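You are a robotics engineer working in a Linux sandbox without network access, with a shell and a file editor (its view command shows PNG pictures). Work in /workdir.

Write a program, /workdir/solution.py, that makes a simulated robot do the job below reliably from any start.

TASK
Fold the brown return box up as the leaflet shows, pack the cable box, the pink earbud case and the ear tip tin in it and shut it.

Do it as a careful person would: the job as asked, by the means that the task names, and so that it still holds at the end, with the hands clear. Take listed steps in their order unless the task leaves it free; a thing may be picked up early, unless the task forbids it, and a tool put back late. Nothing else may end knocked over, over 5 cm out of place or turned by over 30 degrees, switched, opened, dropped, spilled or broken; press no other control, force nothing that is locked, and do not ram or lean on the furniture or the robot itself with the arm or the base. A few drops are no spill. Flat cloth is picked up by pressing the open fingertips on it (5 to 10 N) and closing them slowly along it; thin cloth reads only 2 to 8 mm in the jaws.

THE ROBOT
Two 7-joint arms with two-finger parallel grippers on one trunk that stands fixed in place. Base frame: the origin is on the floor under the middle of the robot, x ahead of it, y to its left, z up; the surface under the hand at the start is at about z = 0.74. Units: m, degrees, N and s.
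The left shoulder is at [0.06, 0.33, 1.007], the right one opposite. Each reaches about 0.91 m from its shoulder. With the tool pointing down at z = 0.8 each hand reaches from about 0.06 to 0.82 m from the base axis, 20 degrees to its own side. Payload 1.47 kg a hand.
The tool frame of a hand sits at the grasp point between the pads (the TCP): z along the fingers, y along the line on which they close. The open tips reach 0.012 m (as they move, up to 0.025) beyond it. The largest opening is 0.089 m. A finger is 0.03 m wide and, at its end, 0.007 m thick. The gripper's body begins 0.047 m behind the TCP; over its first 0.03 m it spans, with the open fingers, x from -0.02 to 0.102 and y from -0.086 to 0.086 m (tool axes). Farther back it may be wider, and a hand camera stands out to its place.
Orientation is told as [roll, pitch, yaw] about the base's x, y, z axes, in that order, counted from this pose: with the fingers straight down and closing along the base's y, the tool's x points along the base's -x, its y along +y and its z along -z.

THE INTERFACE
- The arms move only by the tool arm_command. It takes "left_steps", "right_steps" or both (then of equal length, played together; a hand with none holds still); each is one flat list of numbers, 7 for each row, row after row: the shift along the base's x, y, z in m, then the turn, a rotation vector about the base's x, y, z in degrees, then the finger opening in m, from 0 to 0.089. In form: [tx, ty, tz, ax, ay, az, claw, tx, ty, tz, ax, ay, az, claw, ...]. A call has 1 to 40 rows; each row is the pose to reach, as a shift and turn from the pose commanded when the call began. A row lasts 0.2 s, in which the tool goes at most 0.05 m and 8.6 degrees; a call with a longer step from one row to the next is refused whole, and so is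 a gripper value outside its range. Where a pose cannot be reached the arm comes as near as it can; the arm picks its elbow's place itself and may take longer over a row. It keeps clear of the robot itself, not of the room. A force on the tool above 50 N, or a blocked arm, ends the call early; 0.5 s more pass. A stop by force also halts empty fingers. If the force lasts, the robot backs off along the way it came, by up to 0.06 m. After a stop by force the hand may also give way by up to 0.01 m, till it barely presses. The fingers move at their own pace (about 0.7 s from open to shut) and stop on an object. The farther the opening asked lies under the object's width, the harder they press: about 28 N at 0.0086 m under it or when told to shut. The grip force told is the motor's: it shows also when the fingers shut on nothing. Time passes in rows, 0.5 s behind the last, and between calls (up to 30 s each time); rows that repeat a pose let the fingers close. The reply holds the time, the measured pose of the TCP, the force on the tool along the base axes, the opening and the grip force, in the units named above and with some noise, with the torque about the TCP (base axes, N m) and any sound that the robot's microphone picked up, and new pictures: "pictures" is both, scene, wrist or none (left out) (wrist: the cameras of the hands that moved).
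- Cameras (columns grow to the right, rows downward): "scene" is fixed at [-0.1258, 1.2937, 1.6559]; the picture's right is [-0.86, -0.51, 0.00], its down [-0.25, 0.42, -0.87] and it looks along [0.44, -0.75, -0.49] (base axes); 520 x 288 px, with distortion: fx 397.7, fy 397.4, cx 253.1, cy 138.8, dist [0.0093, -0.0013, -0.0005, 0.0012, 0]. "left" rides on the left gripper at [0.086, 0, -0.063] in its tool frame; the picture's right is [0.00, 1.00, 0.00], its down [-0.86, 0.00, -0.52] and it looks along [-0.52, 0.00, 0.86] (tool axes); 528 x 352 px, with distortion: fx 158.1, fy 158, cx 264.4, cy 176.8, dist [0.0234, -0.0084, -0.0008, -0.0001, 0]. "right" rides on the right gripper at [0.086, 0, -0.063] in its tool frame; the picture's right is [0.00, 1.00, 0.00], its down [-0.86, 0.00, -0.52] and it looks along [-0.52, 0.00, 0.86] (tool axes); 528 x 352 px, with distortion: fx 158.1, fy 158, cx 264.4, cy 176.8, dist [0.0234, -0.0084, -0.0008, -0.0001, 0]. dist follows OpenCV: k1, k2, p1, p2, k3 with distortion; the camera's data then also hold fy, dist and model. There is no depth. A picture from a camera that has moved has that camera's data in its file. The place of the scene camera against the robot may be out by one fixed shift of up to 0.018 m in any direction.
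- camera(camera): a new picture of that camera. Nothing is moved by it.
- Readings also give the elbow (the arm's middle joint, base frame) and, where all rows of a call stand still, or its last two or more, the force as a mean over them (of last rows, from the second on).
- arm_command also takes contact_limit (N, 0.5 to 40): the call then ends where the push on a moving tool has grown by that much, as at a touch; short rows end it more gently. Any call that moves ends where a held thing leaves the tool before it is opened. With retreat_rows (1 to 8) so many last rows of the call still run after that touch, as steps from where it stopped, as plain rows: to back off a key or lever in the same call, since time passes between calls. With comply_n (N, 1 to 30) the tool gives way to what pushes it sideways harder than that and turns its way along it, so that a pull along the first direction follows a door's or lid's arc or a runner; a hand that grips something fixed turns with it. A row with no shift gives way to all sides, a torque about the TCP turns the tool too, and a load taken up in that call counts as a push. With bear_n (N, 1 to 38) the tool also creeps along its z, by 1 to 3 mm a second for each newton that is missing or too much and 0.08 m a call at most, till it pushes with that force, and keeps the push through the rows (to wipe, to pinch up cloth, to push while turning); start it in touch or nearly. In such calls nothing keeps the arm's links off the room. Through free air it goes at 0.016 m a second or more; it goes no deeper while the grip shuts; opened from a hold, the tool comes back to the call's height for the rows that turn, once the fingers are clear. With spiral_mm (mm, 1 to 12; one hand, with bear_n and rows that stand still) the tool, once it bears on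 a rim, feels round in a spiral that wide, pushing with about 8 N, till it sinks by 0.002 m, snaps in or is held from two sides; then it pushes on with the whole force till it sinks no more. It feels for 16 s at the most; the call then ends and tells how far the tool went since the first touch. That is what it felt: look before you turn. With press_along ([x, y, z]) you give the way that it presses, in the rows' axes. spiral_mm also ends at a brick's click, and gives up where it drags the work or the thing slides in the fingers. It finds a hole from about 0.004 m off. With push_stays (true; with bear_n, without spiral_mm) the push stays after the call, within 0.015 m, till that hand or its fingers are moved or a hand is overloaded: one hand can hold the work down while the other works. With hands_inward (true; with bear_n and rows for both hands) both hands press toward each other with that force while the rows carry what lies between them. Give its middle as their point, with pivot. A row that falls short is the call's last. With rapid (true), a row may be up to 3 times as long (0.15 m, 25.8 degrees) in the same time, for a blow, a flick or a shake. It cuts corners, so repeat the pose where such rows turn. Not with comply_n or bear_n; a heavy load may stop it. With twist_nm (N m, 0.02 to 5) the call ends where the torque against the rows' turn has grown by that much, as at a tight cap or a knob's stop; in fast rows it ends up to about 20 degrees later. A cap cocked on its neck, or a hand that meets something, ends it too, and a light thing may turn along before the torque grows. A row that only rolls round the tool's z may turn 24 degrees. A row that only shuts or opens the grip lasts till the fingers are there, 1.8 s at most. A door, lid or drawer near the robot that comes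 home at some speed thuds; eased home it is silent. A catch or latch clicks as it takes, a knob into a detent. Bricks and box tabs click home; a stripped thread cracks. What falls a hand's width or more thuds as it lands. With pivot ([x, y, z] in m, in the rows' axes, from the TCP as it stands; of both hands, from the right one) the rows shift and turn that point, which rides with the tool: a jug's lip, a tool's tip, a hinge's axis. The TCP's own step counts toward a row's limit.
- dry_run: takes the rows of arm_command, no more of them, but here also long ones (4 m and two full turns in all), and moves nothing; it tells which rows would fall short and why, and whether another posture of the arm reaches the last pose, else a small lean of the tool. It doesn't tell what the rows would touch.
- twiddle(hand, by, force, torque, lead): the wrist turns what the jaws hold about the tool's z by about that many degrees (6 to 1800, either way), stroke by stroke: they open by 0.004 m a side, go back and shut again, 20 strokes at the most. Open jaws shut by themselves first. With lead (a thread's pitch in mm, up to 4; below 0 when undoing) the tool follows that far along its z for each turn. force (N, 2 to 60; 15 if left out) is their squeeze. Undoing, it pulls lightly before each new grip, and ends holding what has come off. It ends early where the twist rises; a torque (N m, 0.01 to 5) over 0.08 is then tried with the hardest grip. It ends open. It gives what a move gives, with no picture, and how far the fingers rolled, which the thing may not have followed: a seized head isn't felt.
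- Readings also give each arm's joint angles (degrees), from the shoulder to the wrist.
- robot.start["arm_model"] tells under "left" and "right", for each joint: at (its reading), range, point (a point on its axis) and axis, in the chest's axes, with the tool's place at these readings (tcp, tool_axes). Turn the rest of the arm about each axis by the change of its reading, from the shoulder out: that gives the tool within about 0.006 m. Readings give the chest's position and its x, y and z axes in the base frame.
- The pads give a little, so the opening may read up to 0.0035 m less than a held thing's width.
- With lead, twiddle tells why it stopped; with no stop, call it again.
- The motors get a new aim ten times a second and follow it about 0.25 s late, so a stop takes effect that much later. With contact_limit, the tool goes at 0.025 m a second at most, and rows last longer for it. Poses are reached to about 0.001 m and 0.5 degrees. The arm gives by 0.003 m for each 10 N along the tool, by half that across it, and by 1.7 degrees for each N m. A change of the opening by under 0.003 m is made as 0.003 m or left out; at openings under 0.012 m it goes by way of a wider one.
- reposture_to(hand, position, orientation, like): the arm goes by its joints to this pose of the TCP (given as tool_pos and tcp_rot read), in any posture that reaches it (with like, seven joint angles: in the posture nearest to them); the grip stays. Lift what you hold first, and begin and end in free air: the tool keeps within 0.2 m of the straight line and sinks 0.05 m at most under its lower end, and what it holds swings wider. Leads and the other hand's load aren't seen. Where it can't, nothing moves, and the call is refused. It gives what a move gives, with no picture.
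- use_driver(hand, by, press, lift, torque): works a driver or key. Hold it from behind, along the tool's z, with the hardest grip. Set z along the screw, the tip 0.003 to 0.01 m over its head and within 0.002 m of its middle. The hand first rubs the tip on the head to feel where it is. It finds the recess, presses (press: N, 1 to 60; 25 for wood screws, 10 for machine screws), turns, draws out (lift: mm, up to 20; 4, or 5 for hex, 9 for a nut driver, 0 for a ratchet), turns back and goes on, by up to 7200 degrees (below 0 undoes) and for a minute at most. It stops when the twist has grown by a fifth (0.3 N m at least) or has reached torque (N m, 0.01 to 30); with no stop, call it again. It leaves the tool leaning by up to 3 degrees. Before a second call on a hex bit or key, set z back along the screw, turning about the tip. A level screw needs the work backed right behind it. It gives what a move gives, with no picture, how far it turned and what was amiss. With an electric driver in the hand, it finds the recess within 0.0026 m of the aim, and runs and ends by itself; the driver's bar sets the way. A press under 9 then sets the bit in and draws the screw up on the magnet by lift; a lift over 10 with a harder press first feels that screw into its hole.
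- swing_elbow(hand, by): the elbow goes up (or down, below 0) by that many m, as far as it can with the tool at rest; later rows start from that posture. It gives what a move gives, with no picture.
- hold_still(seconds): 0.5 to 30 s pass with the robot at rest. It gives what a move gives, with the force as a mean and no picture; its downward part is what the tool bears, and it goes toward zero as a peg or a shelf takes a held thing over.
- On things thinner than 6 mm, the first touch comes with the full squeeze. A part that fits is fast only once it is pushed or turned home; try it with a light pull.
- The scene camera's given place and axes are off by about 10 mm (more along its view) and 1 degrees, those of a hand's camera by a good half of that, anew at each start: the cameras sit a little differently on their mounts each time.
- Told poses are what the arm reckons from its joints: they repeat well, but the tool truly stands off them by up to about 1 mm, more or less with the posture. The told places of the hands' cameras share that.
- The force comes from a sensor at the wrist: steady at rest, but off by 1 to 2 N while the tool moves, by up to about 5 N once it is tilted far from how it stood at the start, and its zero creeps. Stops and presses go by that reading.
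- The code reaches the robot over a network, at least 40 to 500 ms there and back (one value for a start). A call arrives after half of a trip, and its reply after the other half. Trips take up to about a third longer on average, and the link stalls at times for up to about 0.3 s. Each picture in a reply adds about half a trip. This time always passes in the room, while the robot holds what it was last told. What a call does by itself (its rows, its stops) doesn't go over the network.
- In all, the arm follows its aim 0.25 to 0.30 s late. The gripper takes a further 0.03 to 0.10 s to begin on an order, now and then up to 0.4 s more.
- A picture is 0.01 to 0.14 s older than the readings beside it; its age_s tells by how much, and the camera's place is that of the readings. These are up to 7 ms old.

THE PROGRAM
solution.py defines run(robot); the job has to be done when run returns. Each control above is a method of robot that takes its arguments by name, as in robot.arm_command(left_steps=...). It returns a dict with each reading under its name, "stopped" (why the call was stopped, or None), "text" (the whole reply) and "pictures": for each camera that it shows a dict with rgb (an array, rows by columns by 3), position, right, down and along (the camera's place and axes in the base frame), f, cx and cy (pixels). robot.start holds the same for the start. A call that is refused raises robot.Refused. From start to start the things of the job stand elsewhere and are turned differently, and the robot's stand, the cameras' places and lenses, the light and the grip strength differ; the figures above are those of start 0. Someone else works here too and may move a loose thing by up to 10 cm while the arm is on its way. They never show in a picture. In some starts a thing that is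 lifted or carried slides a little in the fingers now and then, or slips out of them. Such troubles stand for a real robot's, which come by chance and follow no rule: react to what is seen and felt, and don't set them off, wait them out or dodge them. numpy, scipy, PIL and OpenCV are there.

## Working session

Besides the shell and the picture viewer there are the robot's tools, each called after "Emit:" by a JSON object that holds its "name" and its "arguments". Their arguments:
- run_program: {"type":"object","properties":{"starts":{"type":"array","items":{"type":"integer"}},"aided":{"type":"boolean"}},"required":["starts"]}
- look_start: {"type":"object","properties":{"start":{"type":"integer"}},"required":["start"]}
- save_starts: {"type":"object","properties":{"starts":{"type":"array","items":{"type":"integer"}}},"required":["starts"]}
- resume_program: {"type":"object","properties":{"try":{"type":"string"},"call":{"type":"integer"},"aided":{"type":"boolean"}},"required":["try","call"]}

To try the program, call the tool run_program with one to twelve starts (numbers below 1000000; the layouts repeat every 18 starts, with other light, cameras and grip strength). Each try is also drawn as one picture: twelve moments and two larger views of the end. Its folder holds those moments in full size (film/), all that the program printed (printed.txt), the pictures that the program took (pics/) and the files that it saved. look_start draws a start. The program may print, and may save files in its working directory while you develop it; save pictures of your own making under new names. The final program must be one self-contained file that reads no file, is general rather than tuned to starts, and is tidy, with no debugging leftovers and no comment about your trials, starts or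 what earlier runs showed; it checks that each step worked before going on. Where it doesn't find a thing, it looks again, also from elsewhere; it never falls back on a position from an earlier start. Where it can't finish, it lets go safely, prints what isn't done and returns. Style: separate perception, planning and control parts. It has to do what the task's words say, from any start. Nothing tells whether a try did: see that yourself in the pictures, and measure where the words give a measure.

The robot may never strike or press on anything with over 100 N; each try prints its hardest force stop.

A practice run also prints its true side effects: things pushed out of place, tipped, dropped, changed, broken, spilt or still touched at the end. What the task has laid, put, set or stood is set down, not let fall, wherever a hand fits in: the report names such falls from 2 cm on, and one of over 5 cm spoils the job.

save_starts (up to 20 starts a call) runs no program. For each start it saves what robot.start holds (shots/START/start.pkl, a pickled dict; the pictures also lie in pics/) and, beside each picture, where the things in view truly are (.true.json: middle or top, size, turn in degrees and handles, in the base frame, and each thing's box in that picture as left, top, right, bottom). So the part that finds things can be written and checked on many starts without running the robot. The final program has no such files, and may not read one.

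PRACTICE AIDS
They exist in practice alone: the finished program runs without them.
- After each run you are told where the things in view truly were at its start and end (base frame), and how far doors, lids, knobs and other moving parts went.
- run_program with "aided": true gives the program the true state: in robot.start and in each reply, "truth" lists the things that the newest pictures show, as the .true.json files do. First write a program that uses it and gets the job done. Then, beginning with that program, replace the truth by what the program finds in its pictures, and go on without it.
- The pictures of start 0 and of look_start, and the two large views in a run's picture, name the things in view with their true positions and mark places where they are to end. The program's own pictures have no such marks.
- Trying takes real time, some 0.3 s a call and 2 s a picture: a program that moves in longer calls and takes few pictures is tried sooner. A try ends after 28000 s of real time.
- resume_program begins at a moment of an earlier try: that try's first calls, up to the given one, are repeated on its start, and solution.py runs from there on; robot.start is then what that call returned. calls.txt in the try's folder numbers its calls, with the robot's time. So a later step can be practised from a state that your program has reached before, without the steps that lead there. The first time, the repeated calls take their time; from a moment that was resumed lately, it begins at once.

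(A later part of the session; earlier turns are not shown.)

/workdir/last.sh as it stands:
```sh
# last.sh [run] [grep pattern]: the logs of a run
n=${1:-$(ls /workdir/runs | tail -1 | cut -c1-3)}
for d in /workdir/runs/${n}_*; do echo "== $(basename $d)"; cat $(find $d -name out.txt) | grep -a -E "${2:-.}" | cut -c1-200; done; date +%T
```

```bash
cd /workdir; cat -n src/e_job.py | sed -n 271,520p
```

```text
   271	        lean = np.clip(90 - self.box.fold("right side"), 4, 25)
   272	        self.fly("right", side_grip(lean, 44) + 70 * Z)
   273	        self.go("right", [side_grip(lean, 44)], pace=20)
   274	        self.arms.squeeze("right", 0)
   275	        if not self.arms.grips("right", CARD, 2):
   276	            raise Trouble("the jaws missed the side")
   277	        lifted = side_grip(25, 0) + 30 * Z
   278	        self.go("right", [lifted], pace=10, turn=4, carrying=True)
   279	        self.arms.move({"right": [place.pose(lifted) for place in box_way(self.box, goal)]},
   280	                       pace=18, turn=6, rest=0, carrying=True)
   281	        self.box = replace(goal, folds=self.box.folds)
   282	        self.go("right", [side_grip(6, 0) + 12 * Z], pace=10, turn=4, rest=0, carrying=True)
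   283	        rise = self.arms.set_down("right", self.box.pose(side_grip(0, 0)), depth=3)
   284	        self.go("right", [side_grip(0, 0) + rise * Z, side_grip(0, 36) + rise * Z], rest=2)
   285	        self.box = self.box.folded({"right side": 86})
   286	        self.inspect("right", lookout, *side_doubts("right"))
   287	        if self.box.offset(goal) > 20:
   288	            raise Trouble("the blank slid in the jaws")
   289	
   290	    def lay_crosswise(self):
   291	        self.free = keep_free(self.box, self.site, sides_done=True)
   292	        self.carry_box(self.site)
   293	        self.free = keep_free(self.box, self.box, sides_done=True)
   294	
   295	    def fold_ears(self, end):
   296	        hand, way = ("left", -1) if end == "front" else ("right", 1)
   297	        lookout, doubts = hover(130 * way, 20, -90), [ear_doubt(side, end) for side in HANDS]
   298	        self.prepare(hand, lookout, end_holder(OTHER[hand]), *doubts)
   299	        for side in HANDS:
   300	            if self.box.fold(f"{side} {end} ear") < 70:
   301	                sweep, back = ear_sweep(side, way)
   302	                self.fly(hand, sweep[0])
   303	                self.go(hand, sweep, pace=10, rest=2)
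   304	                self.go(hand, back, pace=15, rest=0)
   305	        self.inspect(hand, lookout, *doubts)
   306	        for side in HANDS:
   307	            self.expect(f"{side} {end} ear", 70)
   308	
   309	    def raise_front_wall(self):
   310	        lookout = hover(-130, 20, -90)
   311	        self.prepare("left", lookout, end_holder("right"), WALL_DOUBT[1:])
   312	        for side in HANDS:
   313	            nudge = side_nudge(side)
   314	            self.fly("left", nudge[0])
   315	            self.go("left", nudge, pace=12, rest=2)
   316	            self.go("left", nudge[::-1], pace=20, rest=0)
   317	            self.box = self.box.folded({f"{side} side": 88})
   318	        hook, lift, away = front_wall_lift(self.curl_edge("left", INNER_WALL, top=45))
   319	        if not self.go("left", hook, pace=4, rest=0, contact_limit=8.0):
   320	            raise Trouble("the finger did not get under the inner wall")
   321	        self.go("left", lift, pace=6, rest=2)
   322	        self.go("left", away, pace=10, rest=0)
   323	        self.box = self.box.folded(walls(44, 5, 11))
   324	        self.inspect("left", lookout, WALL_DOUBT[1:])
   325	        self.expect("front wall", 25)
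   326	
   327	    def lock_inner_wall(self):
   328	        if self.holding is None:
   329	            self.prepare("left", hover(-130, 20, -90), end_holder("right"), WALL_DOUBT)
   330	        clicks = self.arms.clicks
   331	        approach, roll = inner_wall_roll()
   332	        self.fly("left", approach[0])
   333	        self.go("left", approach, pace=20, rest=0)
   334	        self.go("left", roll, pace=6)
   335	        if not any(self.pinch_walls() for _ in range(3)):
   336	            raise Trouble("the inner wall does not close on the ears")
   337	        self.go("left", [wall_pinch(0, 9), hover(-58, 0, -90, 14, 30)], rest=2)
   338	        self.go("left", [hover(-58, 0, -90, 70, 30), hover(-58, 0, -90, 70, 0)], pace=20, rest=2)
   339	        for v, depth in ((0, 5), (50, 7), (-50, 7)):
   340	            if self.arms.clicks < clicks + 2:
   341	                self.go("left", [hover(-58, v, -90, 62, 0), hover(-58, v, -90, 57, 0)], rest=0)
   342	                self.go("left", [hover(-58, v, -90, 53 - depth, 0)], pace=2)
   343	                self.go("left", [hover(-58, v, -90, 62, 0)], rest=0)
   344	        self.box = self.box.folded(LATCHED)
   345	        self.go_home("left")
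   346	        self.holding = None
   347	        self.inspect("right", hover(20, 20, -90), WALL_DOUBT)
   348	        self.expect("inner wall", 80)
   349	        self.box = self.box.folded(LATCHED)
   350	
   351	    def pinch_walls(self):
   352	        """Squeeze the inner wall home, drawing it up so that its tabs ride over the floor."""
   353	        self.go("left", [wall_pinch(*row) for row in ((31, 12), (31, 5), (24, 5), (18, 6), (10, 8))], pace=3)
   354	        for height in (9, 11, 13, 15):
   355	            self.go("left", [wall_pinch(0, height)], rest=2)
   356	            if 7 < self.arms.pose("left").opening < 10.8:
   357	                return True
   358	        return False
   359	
   360	    def grip_front_wall(self, height):
   361	        tipped = self.box.fold("tipped")
   362	        astride = wall_grip(height, tipped, 40)
   363	        self.fly("right", astride - 65 * astride.axes[:, 2])
   364	        if not self.go("right", [astride], pace=20, contact_limit=10.0):
   365	            raise Trouble("a finger met the front wall")
   366	        self.arms.squeeze("right", 0)
   367	        if not self.arms.grips("right", 9.5, 3):
   368	            raise Trouble("the jaws missed the front wall")
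   369	
   370	    def swing_tray(self, height, angles):
   371	        self.go("right", [wall_grip(height, angle, 0) for angle in angles], pace=15, turn=6, carrying=True)
   372	        self.arms.squeeze("right", 34)
   373	        astride = wall_grip(height, angles[-1], 34)
   374	        self.go("right", [astride - 60 * astride.axes[:, 2]], pace=20, rest=0)
   375	
   376	    def tip_tray(self):
   377	        """Crease the back wall by tipping the tray over it, and leave the lid lying flat."""
   378	        lookout = hover(20, 20, -90)
   379	        self.clear_things()
   380	        self.inspect("right", lookout, TRAY_DOUBT)
   381	        self.grip_front_wall(18)
   382	        self.swing_tray(18, [*np.linspace(self.box.fold("tipped"), 91, 10), *np.linspace(91, 38, 6)])
   383	        self.box = self.box.folded(tray(38, 0))
   384	        self.inspect("right", hover(60, 20, -90, 170), TRAY_DOUBT)
   385	        self.expect("tipped", 25)
   386	        self.box = self.box.folded({"back wall": 0})
   387	
   388	    def fold_wing(self, side):
   389	        lookout, panel = hover(260, 110 * SIGN[side], 180), f"{side} wing"
   390	        self.prepare("right", lookout, LID_HOLDER, panel_doubt(panel))
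   391	        self.fold_panel("right", panel, WINGS[side], 165, 12)
   392	        self.inspect("right", lookout, panel_doubt(panel))
   393	        self.expect(panel, 65)
   394	
   395	    def fold_flap(self):
   396	        lookout = hover(310, 20, -90)
   397	        self.prepare("right", lookout, LID_HOLDER, panel_doubt("flap"))
   398	        self.fold_panel("right", "flap", FLAP, 104, 30)
   399	        self.inspect("right", lookout, panel_doubt("flap"))
   400	        self.expect("flap", 32)
   401	
   402	    def lower_tray(self):
   403	        """Set the tray back on its floor, which lifts the back wall and the lid."""
   404	        lookout = hover(20, 20, -90, 180)
   405	        self.go_home("right")
   406	        self.release()
   407	        self.free = None
   408	        self.inspect("right", lookout, TRAY_DOUBT)
   409	        if self.box.fold("tipped") > 10:
   410	            self.grip_front_wall(26)
   411	            self.swing_tray(26, np.linspace(self.box.fold("tipped"), 0, 5))
   412	            self.box = self.box.folded(tray(0, 35))
   413	            self.inspect("right", lookout, TRAY_DOUBT)
   414	        self.expect("back wall", 15)
   415	        self.box = self.box.folded({"tipped": 0})
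   416	
   417	    # ---- handling the things
   418	
   419	    def obstacles(self, name):
   420	        return Obstacles(self.desk, self.box, [thing for thing in self.things.values() if thing.name != name])
   421	
   422	    def pick(self, name, span):
   423	        """Look at a thing from close by and grip it.  Gives the hand and its pose."""
   424	        for _ in range(4):
   425	            thing = self.things[name]
   426	            hand = nearer_hand(thing.foot)
   427	            yaw = choose_grip_yaw(hand, thing, span, self.obstacles(name))
   428	            self.go_home(OTHER[hand])
   429	            self.arms.travel(hand, grip_on(thing.foot, yaw, span, WIDE) + 80 * Z, self.travel_height())
   430	            found = find_thing([self.arms.look(hand)], thing, thing.foot)
   431	            if found is None:
   432	                raise Trouble(f"the {name} is not where it was")
   433	            self.things[name] = found
   434	            turn = 0 if thing.round else wrap(found.yaw - thing.yaw, period=180)
   435	            if np.linalg.norm(found.foot - thing.foot) < 15 and abs(turn) < 20:
   436	                break
   437	        else:
   438	            raise Trouble(f"the {name} does not stay where it is")
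   439	        grip = grip_on(found.foot, yaw + turn, span, min(span + 22, WIDE))
   440	        self.arms.move({hand: [grip + 50 * Z, grip + 22 * Z]}, pace=25)
   441	        if not self.arms.move({hand: [grip]}, pace=5, contact_limit=5.0):
   442	            raise Trouble(f"a finger met the {name}")
   443	        self.arms.squeeze(hand, span - 9)
   444	        if not self.arms.grips(hand, span, 4.5):
   445	            raise Trouble(f"the jaws missed the {name}")
   446	        return hand, grip.opened(span - 9)
   447	
   448	    def put(self, hand, way, pose, span):
   449	        """Carry a thing along a way and set it down; gives how far above the pose it stood."""
   450	        self.arms.move({hand: way}, pace=25, carrying=True)
   451	        if not self.arms.grips(hand, span, 4.5):
   452	            raise Trouble("it slipped out of the jaws")
   453	        rise = self.arms.set_down(hand, pose)
   454	        self.arms.squeeze(hand, span + 7)
   455	        self.arms.move({hand: [self.arms.aim[hand] + 50 * Z]}, pace=15, rest=0)
   456	        return rise
   457	
   458	    def park(self, name):
   459	        """Move a thing to where it is out of the way."""
   460	        hand, grip = self.pick(name, self.things[name].width)
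   461	        thing = self.things[name]
   462	        others = [other for other in self.things.values() if other is not thing]
   463	        spot = choose_parking(thing, others, self.desk, self.free)
   464	        there = grip + (spot - thing.foot)
   465	        self.put(hand, [grip + CARRY_HEIGHT * Z, there + CARRY_HEIGHT * Z], there, thing.width)
   466	        self.things[name] = thing.at(*spot[:2], thing.yaw)
   467	
   468	    def pack(self, name):
   469	        span = packing_span(self.things[name])
   470	        hand, grip = self.pick(name, span)
   471	        way, slot = way_into_tray(hand, self.things[name], grip, self.box, self.obstacles(name))
   472	        rise = self.put(hand, way, slot, span)
   473	        self.things[name] = self.things[name].at(*slot.p[:2], self.box.yaw)
   474	        self.inspect(hand, hover(0, 20, -90, 180), doubt("back wall", (25, 33, 41, 50)))
   475	        if rise > 8:
   476	            raise Trouble("it does not lie flat in the tray")
   477	
   478	    # ---- shutting
   479	
   480	    def shut_lid(self):
   481	        """The right hand swings the lid over; the left one steadies the tray, then tucks the flap in."""
   482	        self.go_home("right")
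   483	        self.inspect("left", hover(-60, 20, -90, 180), doubt("back wall", (25, 33, 41, 50)))
   484	        start = min(self.box.fold("back wall"), 60)
   485	        seat = front_pusher(-63, 53, x=-3)
   486	        steady = seat - give("left", self.box, seat.p) @ [-2, 0, 14]
   487	        self.fly("left", seat + [-20, 0, 50])
   488	        self.fly("right", under_lid(start) + [28, 0, 95])
   489	        self.go_both([seat + 4 * Z], [under_lid(start) + 20 * X], pace=25)
   490	        self.go_both([steady], [], pace=5, rest=2)
   491	        rising = [under_lid(angle) for angle in np.linspace(start, 85, 6)]
   492	        self.go_both([], rising + [on_lid(88).opened(70)] + [on_lid(gape) for gape in (80, 70, 62, 55)], pace=12)
   493	        self.go_both([seat, front_pusher(-63, 53, 38, -14), front_pusher(-63, 46, 42)], [], pace=4)
   494	        self.go_both([], [on_lid(gape) for gape in (48, 42, 35, 28, 25)], pace=4)
   495	        self.go_both([front_pusher(-70, 47, 42), front_pusher(-105, 60, 40), front_pusher(-108, 100)], [], pace=15)
   496	        self.go_both([on_flap(25, 35, 45)] + [on_flap(25, fold) for fold in (45, 60, 75, 90, 100, 107)], [], pace=5)
   497	        self.go_both([front_pusher(-48, 65)], [on_lid(17)], pace=3)
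   498	        self.go_both([front_pusher(-75, 68), front_pusher(-120, 110)], [], pace=12, rest=0)
   499	        self.go_both([], [on_lid(10, 28), on_lid(4, 22), on_lid(1, 18)], pace=4, rest=2)
   500	        lifted = on_lid(0, 18).opened(86)
   501	        self.go("right", [lifted + 4 * Z, lifted + [20, 0, 90]], pace=10, rest=0)
   502	        ajar = self.box.folds
   503	        self.box = self.box.folded(SHUT)
   504	        self.go_home("right")
   505	        self.inspect("left", hover(0, 60, -90), [{"back wall": 90, "lid": lid} for lid in (90, 75, 60, 45)] + [
   506	            {"back wall": back, "lid": lid} for back, lid in ((ajar["back wall"], 0), (52, 14), (70, 40))])
   507	        self.expect("lid", 82)
   508	
   509	
   510	def run(robot):
   511	    job = Job(robot)
   512	    steps = job.steps()
   513	    for index, (name, step) in enumerate(steps):
   514	        if not job.attempt(name, step):
   515	            print("Not done:", "; ".join(name for name, _ in steps[index:]))
   516	            break
   517	    if not job.attempt("take the hands away", job.withdraw, tries=1):
   518	        print("Not done: take the hands away")
```

```bash
cd /workdir; ./last.sh 041 | cut -c1-170
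```

```text
== 041_start0
[0] find the box and the things call 0 t=0 cpu=0 None
  #10 survey earbud case (469,313,132) err(-3,3,3)
  #10 survey ear tip tin (433,-71,136) err(-1,-1,0)
  #10 survey cable box (681,-189,139) err(-1,0,1)
[1] raise the right side call 10 t=16 cpu=6 (580,55,7)
  #13 pick ear tip tin (433,-71,25) err(-1,-1,0)
  #16 pick:1621 R w38.0  
  #17 put:1628 R w38.0  
  #18 set_down:1176 R w38.0  
  #19 set_down:1176 R e(0,1,8) w38.0  touch
  #19 set_down 0.4
  #25 pick cable box (682,-192,137) err(0,-3,-1)
  #28 pick:1621 R w39.6  
  #29 put:1628 R w39.6  
  #30 set_down:1176 R w39.6  
  #31 set_down:1176 R e(0,0,8) w39.6  touch
  #31 set_down 0.5
  #38 see R q0.98 mv2.3 err(-3,-1,0) rs=1 | 
  #40 press:1160 L e(-2,1,-4) F(-1,-1,32)  
  #42 see R q0.97 mv0.5 err(-3,-1,0) rs=0 | 
  #45 feel_desk:1168 R e(-1,1,6)  touch
  #45 feel_desk 1.6
  #46 curl_edge:1405 R F(-3,-4,3)  
  #47 curl_edge:1409 R e(2,-6,0) F(-1,-9,2)  
  #50 fold_panel:1424 R e(2,-4,9) F(-7,-9,15)  
  #54 see R q0.92 mv0.7 err(-3,0,0) rb=-20 rf=-19 rs=84 | RS=76 RF=-16 RB=-16
[2] raise the left side call 54 t=112 cpu=9 (581,53,7)
  #55 travel:1138 L e(-9,5,-23)  
  #60 see L q0.76 mv2.5 err(-2,0,0) ls=1 | 
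  #62 press:1160 R e(-2,-1,-4) F(0,1,31)  
  #64 see L q0.79 mv0.3 err(-2,0,0) ls=2 | 
  #67 feel_desk:1168 L e(-1,0,5)  touch
  #67 feel_desk 1.0
  #68 curl_edge:1405 L e(0,3,0) F(-1,5,3)  
  #69 curl_edge:1409 L e(1,5,1) F(0,7,2)  
  #72 fold_panel:1424 L e(1,3,9) F(-6,8,16)  
  #76 see L q0.76 mv0.6 err(-2,0,0) lb=-21 lf=-21 ls=81 | LS=77 LF=-18 LB=-18
[3] lay the box crosswise call 76 t=161 cpu=12 (581,55,7)
  #77 travel:1138 R e(-9,-5,-25)  
  #81 see R q0.80 mv3.1 err(-2,-1,1) rb=-15 rf=92 rs=75 | RS=74
  #84 carry_box:1452 R w2.8  
  #85 carry_box:1456 R w2.8  
  #86 carry_box:1457 R w2.8  
  #87 carry_box:1460 R w2.8  
  #88 set_down:1176 R w2.8  
  #89 set_down:1176 R e(0,0,3) w2.8  touch
  #89 set_down 0.5
  #93 see R q0.86 mv2.0 err(-2,1,0) rb=-16 rf=-16 rs=76 | RS=76
[4] fold the back ears in call 93 t=193 cpu=14 (514,19,-90)
  #97 see R q0.74 mv2.9 err(0,0,1) lb=-20 rb=-18 | LF=-16
  #99 press:1160 L e(-1,-1,-4) F(3,1,31)  
  #101 see R q0.74 mv0.3 err(0,0,0) lb=-20 rb=-18 | 
  #103 fold_ears:1481 LS=79 LB=156 
  #104 fold_ears:1482 LS=74 LB=81 
  #106 fold_ears:1481 RB=157 
  #107 fold_ears:1482 RS=73 RB=82 
  #109 see R q0.73 mv0.8 err(1,-1,1) lb=56 rb=90 | 
fold the back ears in: the left back ear stands at 56 degrees only
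FAILED fold the back ears in
== 041_start11
[0] find the box and the things call 0 t=0 cpu=0 None
  #10 survey earbud case (276,168,210) err(-2,4,0)
  #10 survey ear tip tin (351,-305,19) err(-3,2,0)
  #10 survey cable box (269,-308,149) err(-1,1,3)
[1] raise the right side call 10 t=16 cpu=6 (383,-98,352)
  #13 pick ear tip tin (352,-306,79) err(-2,1,0)
  #16 pick:1621 R w38.3  
  #17 put:1628 R w38.3  
  #18 set_down:1176 R w38.3  
  #19 set_down:1176 R e(1,0,8) w38.3  touch
  #19 set_down 0.2
  #26 see R q0.86 mv4.3 err(-1,-2,0) rs=15 | 
  #28 press:1160 L e(-2,1,-5) F(-1,-2,32)  
  #30 see R q0.87 mv0.6 err(-1,-1,0) rs=14 | 
  #33 feel_desk:1168 R e(-1,0,5)  touch
  #33 feel_desk 1.0
  #34 curl_edge:1405 R F(0,-4,3)  
  #35 curl_edge:1409 R e(2,-3,1) F(0,-12,6)  
  #38 fold_panel:1424 R e(1,-2,6) F(-3,-7,16)  
  #42 see R q0.87 mv2.7 err(-2,0,0) rb=-29 rf=-31 rs=82 | RS=81 RF=-30 RB=-30
[2] raise the left side call 42 t=89 cpu=9 (383,-98,352)
  #43 travel:1138 L e(-7,6,-19)  
  #48 see L q0.94 mv3.7 err(-2,2,-1) ls=-2 | 
  #50 press:1160 R e(-1,-1,-5) F(2,3,31)  
  #52 see L q0.96 mv0.1 err(-2,1,-1) ls=-1 | 
  #55 feel_desk:1168 L e(-1,0,5)  touch
  #55 feel_desk 0.9
  #57 curl_edge:1409 L e(2,4,1) F(0,7,2)  
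  #60 fold_panel:1424 L e(1,3,8) F(-5,9,15)  
  #64 see L q0.91 mv0.7 err(-2,2,-1) lb=-23 lf=-24 ls=77 | LS=78 LF=-23 LB=-23
[3] lay the box crosswise call 64 t=136 cpu=12 (382,-96,351)
  #65 travel:1138 R e(-6,-6,-13)  
  #69 see R q0.91 mv8.5 err(-2,-1,0) rb=-25 rf=-26 rs=81 | RS=79 RF=-27 RB=-28
  #72 carry_box:1452 R w2.6  
  #73 carry_box:1456 R w2.6  
  #74 carry_box:1457 R w2.6  
  #75 carry_box:1460 R w2.6  
  #76 set_down:1176 R w2.6  
  #77 set_down:1176 R e(-1,0,3) w2.6  touch
  #77 set_down -0.4
  #81 see R q0.93 mv2.8 err(0,-3,0) rb=-25 rf=-25 rs=81 | LS=77
[4] fold the back ears in call 81 t=169 cpu=13 (463,-6,-90)
  #85 see R q0.90 mv2.6 err(-1,-1,0) lb=-21 rb=-24 | LF=-21
  #87 press:1160 L e(-1,-2,-5) F(4,-1,31)  
  #89 see R q0.86 mv0.5 err(-1,-2,0) lb=-21 rb=-24 | 
  #91 fold_ears:1481 LB=157 
  #92 fold_ears:1482 LB=82 
  #94 fold_ears:1481 R e(58,3,2) RS=92 RB=42 stopped in row 29 (right hand): the force on the tool passed its limit at 57 N (the readings are from after the stop); the co
fold the back ears in: stopped in row 29 (right hand): the force on the tool passed its limit at 57 N (the readings are from after the stop); the commanded pose is now th
FAILED fold the back ears in
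== 041_start12
[0] find the box and the things call 0 t=0 cpu=0 None
  #10 survey earbud case (408,198,73) err(-2,2,-1)
  #10 survey ear tip tin (386,-311,10) err(1,0,0)
  #10 survey cable box (552,-306,74) err(-1,2,-1)
[1] raise the right side call 10 t=17 cpu=6 (468,-68,28)
  #13 pick earbud case (409,198,74) err(-1,2,0)
  #16 pick:1621 L w43.9  
  #17 put:1628 L w43.9  
  #18 set_down:1176 L w43.9  
  #19 set_down:1176 L e(0,0,8) w43.9  touch
  #19 set_down 0.1
  #26 see R q0.99 mv1.1 err(-1,-1,0) rs=-3 | 
  #27 press:1159 L J(29,25,15,131,18,5,51)  
  #28 press:1160 L e(-1,3,-5) F(-1,0,32) J(25,26,19,132,20,0,49)  
  #30 see R q0.99 mv0.3 err(-1,0,0) rs=-3 | 
  #33 feel_desk:1168 R e(0,0,5)  touch
  #33 feel_desk 0.6
  #34 curl_edge:1405 R e(0,-2,0) F(-1,-5,2)  
  #35 curl_edge:1409 R e(0,-6,2) F(0,-9,2)  
  #38 fold_panel:1424 R e(1,-5,9) F(-8,-8,15)  
  #42 see R q0.93 mv0.4 err(-1,0,0) rb=-18 rf=-20 rs=78 | RS=77 RF=-18 RB=-18
[2] raise the left side call 42 t=92 cpu=9 (468,-69,28)
  #43 travel:1138 L e(-4,10,-23)  
  #48 see L q0.96 mv1.8 err(-1,0,0) ls=7 | 
  #50 press:1160 R e(-1,0,-5) F(2,2,32)  
  #52 see L q0.95 mv1.5 err(-1,-1,0) ls=1 | 
  #55 feel_desk:1168 L e(0,1,5)  touch
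  #55 feel_desk 0.9
  #56 curl_edge:1405 L e(0,3,0) F(-1,7,3)  
  #57 curl_edge:1409 L e(1,4,-1) F(1,8,3)  
  #58 curl_edge:1411 L J(1,14,39,150,30,-1,36)  
  #59 fold_panel:1422 L J(10,11,31,145,26,6,43)  
  #60 fold_panel:1424 L e(0,1,6) F(-1,7,11)  
  #64 see L q0.93 mv1.2 err(-1,-1,0) lb=-30 lf=-31 ls=82 | LS=81 LF=-29 LB=-29
[3] lay the box crosswise call 64 t=140 cpu=11 (468,-69,28)
  #65 travel:1138 R e(-10,1,-19)  
  #69 see R q0.95 mv1.9 err(-1,-2,0) rb=-17 rf=-19 rs=78 | 
  #72 carry_box:1452 R w2.7  
  #73 carry_box:1456 R w2.7  
  #74 carry_box:1457 R w2.7  
  #75 carry_box:1460 R w2.7  
  #76 set_down:1176 R w2.7  
  #77 set_down:1176 R e(0,0,4) w2.7  touch
  #77 set_down 1.0
  #81 see R q0.83 mv3.0 err(-4,-1,0) rb=-17 rf=-19 rs=78 | LS=78 LF=-24
[4] fold the back ears in call 81 t=175 cpu=13 (465,23,-90)
  #85 see R q0.82 mv1.8 err(-2,0,0) lb=-25 rb=-15 | LB=-26
  #87 press:1160 L e(-1,-1,-5) F(4,1,31)  
  #89 see R q0.81 mv0.2 err(-2,0,0) lb=-25 rb=-15 | 
  #91 fold_ears:1481 LB=157 
  #92 fold_ears:1482 LB=82 
  #94 fold_ears:1481 RS=78 RB=157 
  #95 fold_ears:1482 RS=76 RB=83 
  #97 see R q0.81 mv0.3 err(-1,0,0) lb=15 rb=88 | 
fold the back ears in: the left back ear stands at 15 degrees only
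FAILED fold the back ears in
== 041_start4
[0] find the box and the things call 0 t=0 cpu=0 None
  #10 survey earbud case (297,-30,0) err(-5,4,0)
  #10 survey ear tip tin (349,-213,135) err(-1,1,0)
  #10 survey cable box (296,-353,84) err(-3,2,-1)
[1] raise the right side call 10 t=17 cpu=6 (538,-287,263)
  #13 pick earbud case (300,-35,0) err(-2,-1,0)
  #16 pick:1621 R w44.1  
  #17 put:1628 R w44.1  
  #18 set_down:1176 R w44.1  
  #19 set_down:1176 R e(0,0,8) w44.1  touch
  #19 set_down 0.1
  #25 pick ear tip tin (349,-215,79) err(-1,-1,0)
  #28 pick:1621 R w38.4  
  #29 put:1628 R w38.4  
  #30 set_down:1176 R w38.4  
  #31 set_down:1176 R e(0,0,8) w38.4  touch
  #31 set_down 0.1
  #38 see R q0.99 mv2.6 err(0,-3,0) rs=1 | 
  #40 press:1160 L e(-2,-1,-4) F(5,3,28)  
  #42 see R q0.95 mv0.3 err(-1,-3,0) rs=1 | 
  #45 feel_desk:1168 R e(1,0,5)  touch
  #45 feel_desk 0.8
  #46 curl_edge:1405 R F(-1,-4,3)  
  #47 curl_edge:1409 R e(-1,-4,-2) F(0,-11,4) w46.4  
  #48 curl_edge:1411 R J(-82,-12,88,168,-35,-11,141)  
  #49 fold_panel:1422 R J(-46,-7,51,163,-36,-1,138)  
  #50 fold_panel:1424 R e(-1,0,3) F(1,-9,11)  
  #54 see R q0.94 mv1.0 err(0,-3,0) rb=-32 rf=-35 rs=82 | RS=82 RF=-33 RB=-33
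[2] raise the left side call 54 t=124 cpu=9 (537,-288,263)
  #55 travel:1138 L e(-8,-10,-30)  
  #59 see R q0.93 mv3.7 err(-2,-2,0) rb=-32 rf=-35 rs=83 | 
  #62 carry_box:1452 R w2.7  
  #63 carry_box:1456 R w2.7 J(-31,-11,36,166,-38,-2,141)  
  #64 carry_box:1457 R w2.7 J(-17,-5,53,160,-44,-2,142)  
  #65 carry_box:1460 R w2.7  
  #66 set_down:1176 R w2.7  
  #67 set_down:1176 R e(0,0,3) w2.7  touch
  #67 set_down -0.2
  #71 see R q0.92 mv3.2 err(-2,-2,0) rb=-31 rf=-35 rs=83 | RF=-32
  #73 travel:1138 R J(8,4,30,145,-27,11,124)  
  #75 see L q0.91 mv4.4 err(0,2,0) ls=6 | 
  #76 press:1159 R J(23,18,10,139,-63,4,154)  
  #77 press:1160 R e(0,-3,-5) F(1,3,28) J(29,19,3,138,-72,2,164)  
  #79 see L q0.91 mv0.7 err(-1,2,0) ls=4 | 
  #82 feel_desk:1168 L e(0,-1,5)  touch
  #82 feel_desk 0.8
  #84 curl_edge:1409 L e(1,6,2) F(1,8,3) w46.0  
  #87 fold_panel:1424 L e(1,8,8) F(-5,7,13)  
  #91 see L q0.73 mv3.0 err(-1,1,0) lb=1 lf=-14 ls=78 | LS=76 LF=-11 RF=-30 LB=-11 RB=-31
[3] lay the box crosswise call 91 t=206 cpu=13 (451,-7,-60)
  #92 travel:1138 R e(2,-8,-15)  
  #96 see R q0.90 mv8.0 err(-1,-2,0) rb=-28 rf=-30 rs=79 | RS=79 RF=-28
  #99 carry_box:1452 R w2.7  
  #100 carry_box:1456 R w2.7 J(-7,-6,43,161,-50,-2,147)  
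  #101 carry_box:1457 R w2.7 J(-52,-15,105,147,-24,16,168)  
  #102 carry_box:1460 R w2.7  
  #103 set_down:1176 R w2.7  
  #104 set_down:1176 R e(-1,0,2) w2.7  touch
  #104 set_down -0.9
  #108 see R q0.84 mv4.0 err(-1,-2,-1) rb=-28 rf=-30 rs=81 | RS=81 RB=-29
[4] fold the back ears in call 108 t=243 cpu=15 (464,-7,-91)
  #112 see R q0.91 mv3.0 err(0,0,0) lb=-12 rb=-28 | 
  #114 press:1160 L e(-1,-1,-4) F(2,-1,33)  
  #116 see R q0.82 mv0.2 err(0,0,0) lb=-12 rb=-29 | 
  #118 fold_ears:1481 LS=78 LB=157 
  #119 fold_ears:1482 LS=72 LB=83 
  #121 fold_ears:1481 RB=158 
  #122 fold_ears:1482 RB=83 
  #124 see R q0.74 mv0.3 err(0,0,0) lb=36 rb=88 | 
fold the back ears in: the left back ear stands at 36 degrees only
FAILED fold the back ears in
11:45:41
```

```bash
cd /workdir; ls runs/041_start11 runs/041_start11/pics runs/041_start11/film | head -70; cat dev/show.py; tail -5 runs/041_start11/calls.txt | cut -c1-300; cat runs/041_start11/printed.txt | tail -5; ls dev
```

```text
runs/041_start11:
calls.txt
film
film.png
out.txt
pics
printed.txt
solution.py
state_01.pkl
state_02.pkl
state_03.pkl
state_04.pkl
state_end.pkl
view_000_left.pkl
view_000_right.pkl
view_006_left.pkl
view_007_right.pkl
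view_009_left.pkl
view_010_right.pkl
view_013_right.pkl
view_026_right.pkl
view_030_right.pkl
view_042_right.pkl
view_048_left.pkl
view_052_left.pkl
view_064_left.pkl
view_069_right.pkl
view_081_right.pkl
view_085_right.pkl
view_089_right.pkl

runs/041_start11/film:
00_0s.png
01_12s.png
02_37s.png
03_50s.png
04_68s.png
05_82s.png
06_100s.png
07_112s.png
08_141s.png
09_159s.png
10_195s.png
11_207s.png

runs/041_start11/pics:
000_left.json
000_left.png
000_right.json
000_right.png
000_scene.json
000_scene.png
008_left.json
008_left.png
009_right.json
009_right.png
011_left.json
011_left.png
012_right.json
012_right.png
016_right.json
016_right.png
033_right.json
033_right.png
038_right.json
038_right.png
055_right.json
055_right.png
063_left.json
063_left.png
import sys,glob,cv2,numpy as np
# show.py run pattern... : mosaic of the run's pictures
d=sorted(glob.glob('/workdir/runs/'+sys.argv[1]+'*'))[-1]; cols=int(sys.argv[2]); sc=float(sys.argv[3]); fs=[]
for p in sys.argv[4:]:
    p,_,sl=p.partition(':'); f=sorted(glob.glob(d+'/'+p)); fs+=eval('f['+sl+']') if sl else f
ims=[]
for f in fs:
    im=cv2.imread(f); im=cv2.resize(im,(int(528*sc),int(352*sc)),interpolation=cv2.INTER_CUBIC); cv2.putText(im,f.split('/')[-1][:-4],(3,13),0,.45,(0,0,255),1); ims.append(im)
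ims+=[ims[0]*0]*(-len(ims)%cols)
cv2.imwrite('/workdir/v/f.png',np.vstack([np.hstack(ims[i:i+cols]) for i in range(0,len(ims),cols)]))
90 187.4 s arm_command
91 195.2 s arm_command
92 197.9 s arm_command
93 200.9 s arm_command
94 207.1 s arm_command
__pycache__
flow.py
geo0.py
kin.py
lay.py
lib.py
mock.py
outline_fit.py
poses.json
reach.py
show.py
sim.py
st_ears.pkl
st_front.pkl
st_fup.pkl
st_sides.pkl
steps.py
t1.py
t2.py
tp.py
tq.py
vis.py
```

```bash
cd /workdir; ls runs/041_start11/pics | tail -12; python3 dev/show.py 041_start11 2 1.5 'pics/*right.png:-3:' 'film/*:-1:'; cp v/f.png v/g.png; python3 dev/show.py 041_start12 2 1.5 'pics/*right.png:-3:' 'film/*:-1:'
```

```text
110_left.json
110_left.png
111_left.json
111_left.png
113_right.json
113_right.png
115_right.json
115_right.png
117_right.json
117_right.png
119_right.json
119_right.png
```

View /workdir/v/g.png

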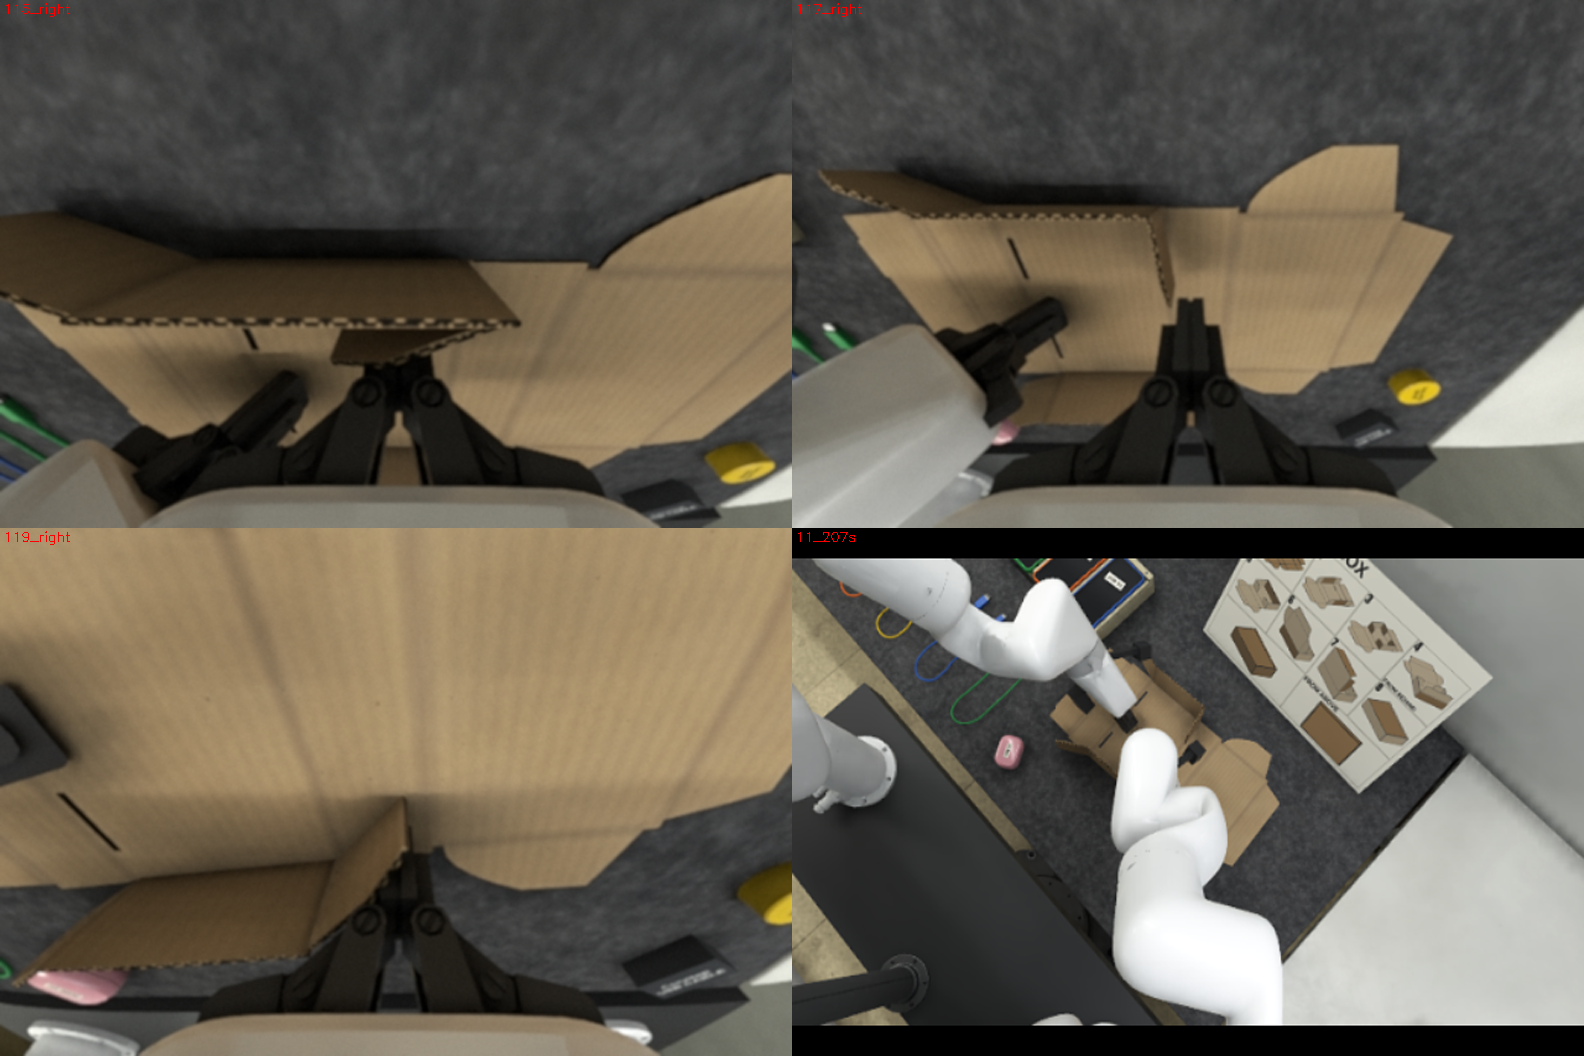

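View /workdir/v/f.png

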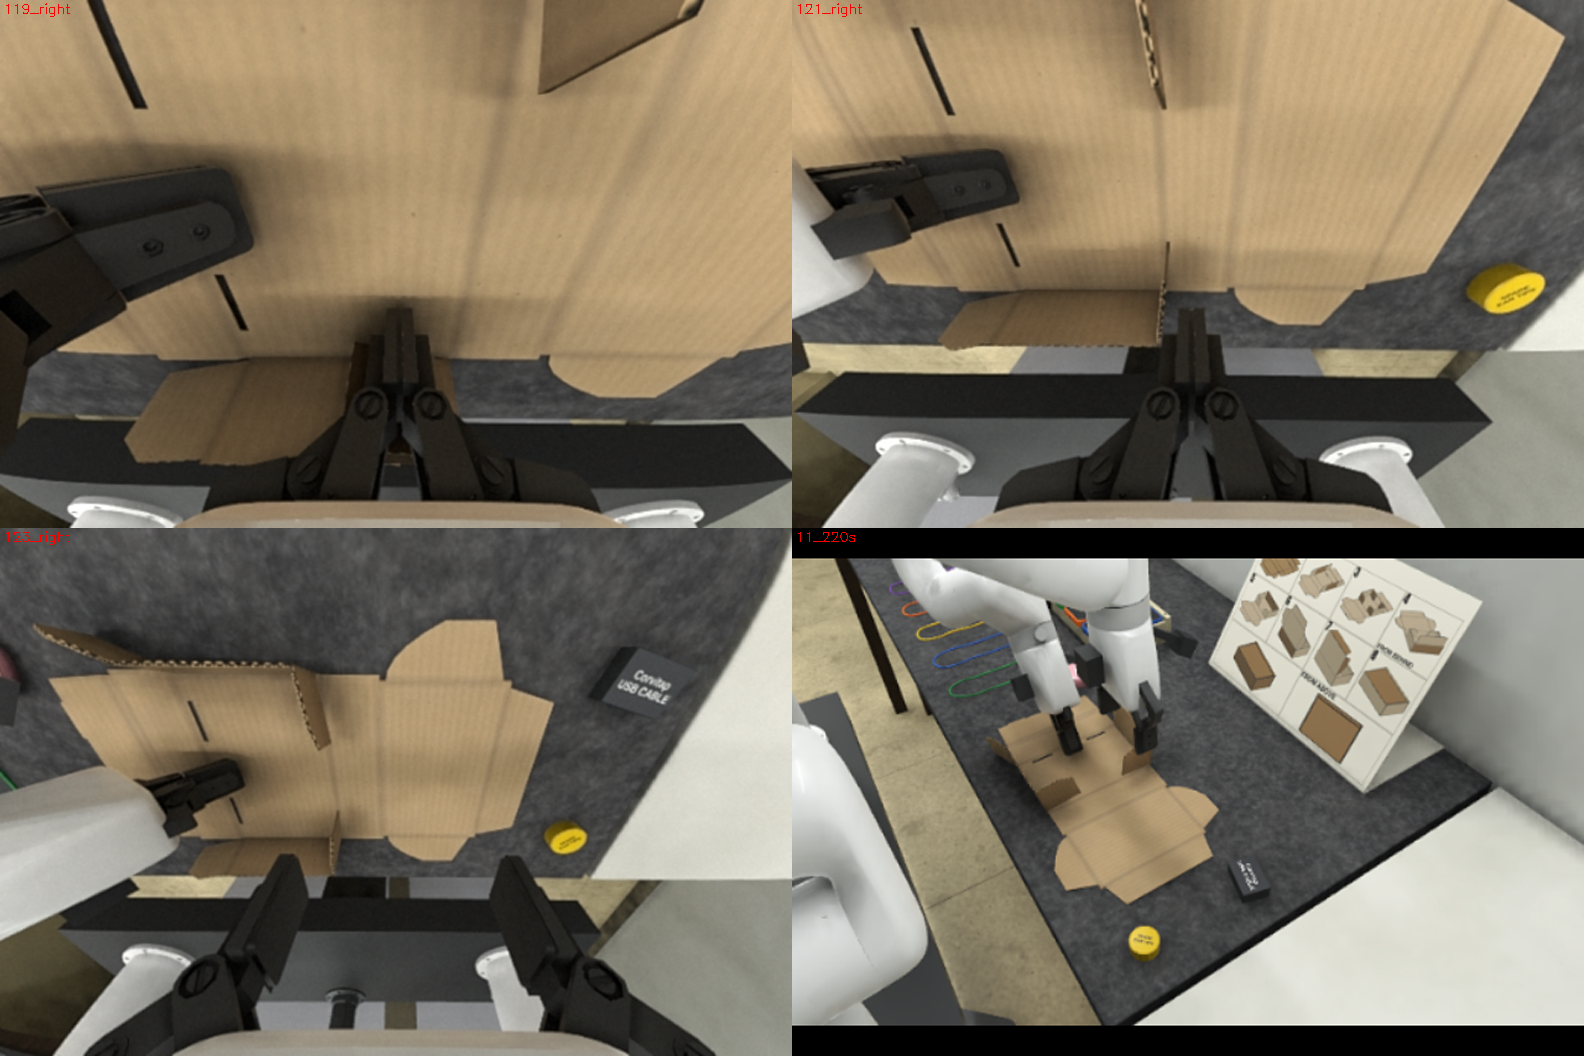

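```bash
cd /workdir; cat build.py; cat dev/flow.py
```

```text
"build.py final | build.py [first=0 last=99 run=NNN tries=4 pics=a,b]"
import sys,glob,pickle
src=''.join(open(f'/workdir/src/{n}.py').read() for n in ('a_geometry','b_perception','c_planning','d_control','e_job'))
if sys.argv[1:]!=['final']:
    o=dict(a.split('=') for a in sys.argv[1:]); first=int(o.get('first',0)); st=None; call=0
    if first:
        d=sorted(glob.glob('/workdir/runs/'+o['run']+'*'))[-1]; st=glob.glob(d+f'/**/state_{first:02d}.pkl',recursive=True)[0]; call=pickle.load(open(st,'rb'))['call']; print('resume',d.split('/')[-1],call)
    src+=open('/workdir/src/z_debug.py').read()+f"\nFIRST={first}; LAST={o.get('last',99)}; STATE={st!r}; CALL0={call}; TRIES={o.get('tries',4)}; PICS={[p for p in o.get('pics','').split(',') if p]}\n"
open('/workdir/solution.py','w').write(src); compile(src,'solution.py','exec')
"flow check with a perfect robot and stubbed vision: hand-hand gaps, reach, time"
import sys,pickle,glob,json,inspect,collections; sys.path.insert(0,'/workdir/dev')
exec(''.join(open(f'/workdir/src/{n}.py').read() for n in ('a_geometry','b_perception','c_planning','d_control','e_job')))
import mock
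class R(mock.Robot):
    def camera(s,camera): s.t+=.3; return {'pictures':{camera:None}}
Arms.view=lambda s,h,p:None
Arms.grips=lambda s,*a:True
Arms.feel_desk=lambda s,h,p:(s.move({h:[p]}),0.5)[1]
Arms.set_down=lambda s,h,p,depth=8:(s.move({h:[p]}),0.0)[1]
find_thing=lambda v,t,*a:t
def locate_box(v,b,d):
    if J.step.startswith('fold the') and 'ears' in J.step and J.swept>=2: b=b.folded({list(c[0])[0]:90 for c in d})
    return b,1
es0=ear_sweep
def ear_sweep(*a): J.swept+=1; return es0(*a)
Job.pinch_walls=lambda s:True
ce=Job.curl_edge
def curl(s,h,c,top=40):
    s.arms.force=lambda hand:s.box.axes@c.way*9+30*Z; return ce(s,h,c,top)
Job.curl_edge=curl
send0=Arms._send; W=collections.defaultdict(lambda:[999,0,999,999,None,None,None,None])
def send(s,rows,o):
    w=J.step
    for row in rows:
        P={**s.aim,**row}; a,b=(hand_balls(P[h]) for h in HANDS)
        g=(np.linalg.norm(a[:,None,:3]-b[:,:3],axis=-1)-a[:,None,3]-b[:,3]).min(); x=W[w]
        if g<x[0]: x[0]=g; x[4]=K
        for h in row:
            d=stretch(h,row[h])
            if d>x[1]: x[1]=d; x[5]=(K,h[0])
            if d<x[2]: x[2]=d; x[6]=(K,h[0])
            if wrist(row[h])[0]<x[3]: x[3]=wrist(row[h])[0]; x[7]=K
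    return send0(s,rows,o)
Arms._send=send
for K in (map(int,sys.argv[1:]) if sys.argv[1:] else range(18)):
    r=R(K); r.r.update({h+'_grasp_force':0 for h in HANDS}); J=Job(r); J.arms.force=lambda h:30*Z; T={t['name']:t for t in r.r['truth']}; b=T['brown return box']
    J.box=Box(b['centre'][0]*1000,b['centre'][1]*1000,b['yaw']+90)
    try: J.things={t.name:t.at(T[n]['centre'][0]*1000,T[n]['centre'][1]*1000,T[n]['yaw']) for t,n in zip(THINGS,('pink earbud case','ear tip tin','cable box'))}
    except KeyError: print(K,'no truth'); continue
    D=DeskMap.__new__(DeskMap); D.front={0:348,1:348,16:340,5:296,8:300,9:300,3:252,6:248,7:248}.get(K,220); P=DESK_GRID.points
    cl=(P[...,0]>D.front+480)|(P[...,1]>350)|(P[...,1]<-520); D.to_clutter=DESK_GRID.distance(cl); D.to_unsafe=DESK_GRID.distance(cl|(P[...,0]<D.front)); J.desk=D
    J.site=choose_site(D); J.free=keep_free(J.box,J.site,False); J.step='x'
    for h in HANDS: J.arms.unwind(h,hover(480,200*SIGN[h],90*SIGN[h],270))
    for n,f in J.steps()[1:]:
        J.step=n; J.swept=0; f()
    J.withdraw(); print(K,r.n,round(r.t),end='; ')
print()
for k,x in W.items(): print(f'{k:24s} gap {x[0]:.0f} {x[4]}  max {x[1]:.0f} {x[5]}  min {x[2]:.0f} {x[6]} x {x[3]:.0f} {x[7]}')
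```

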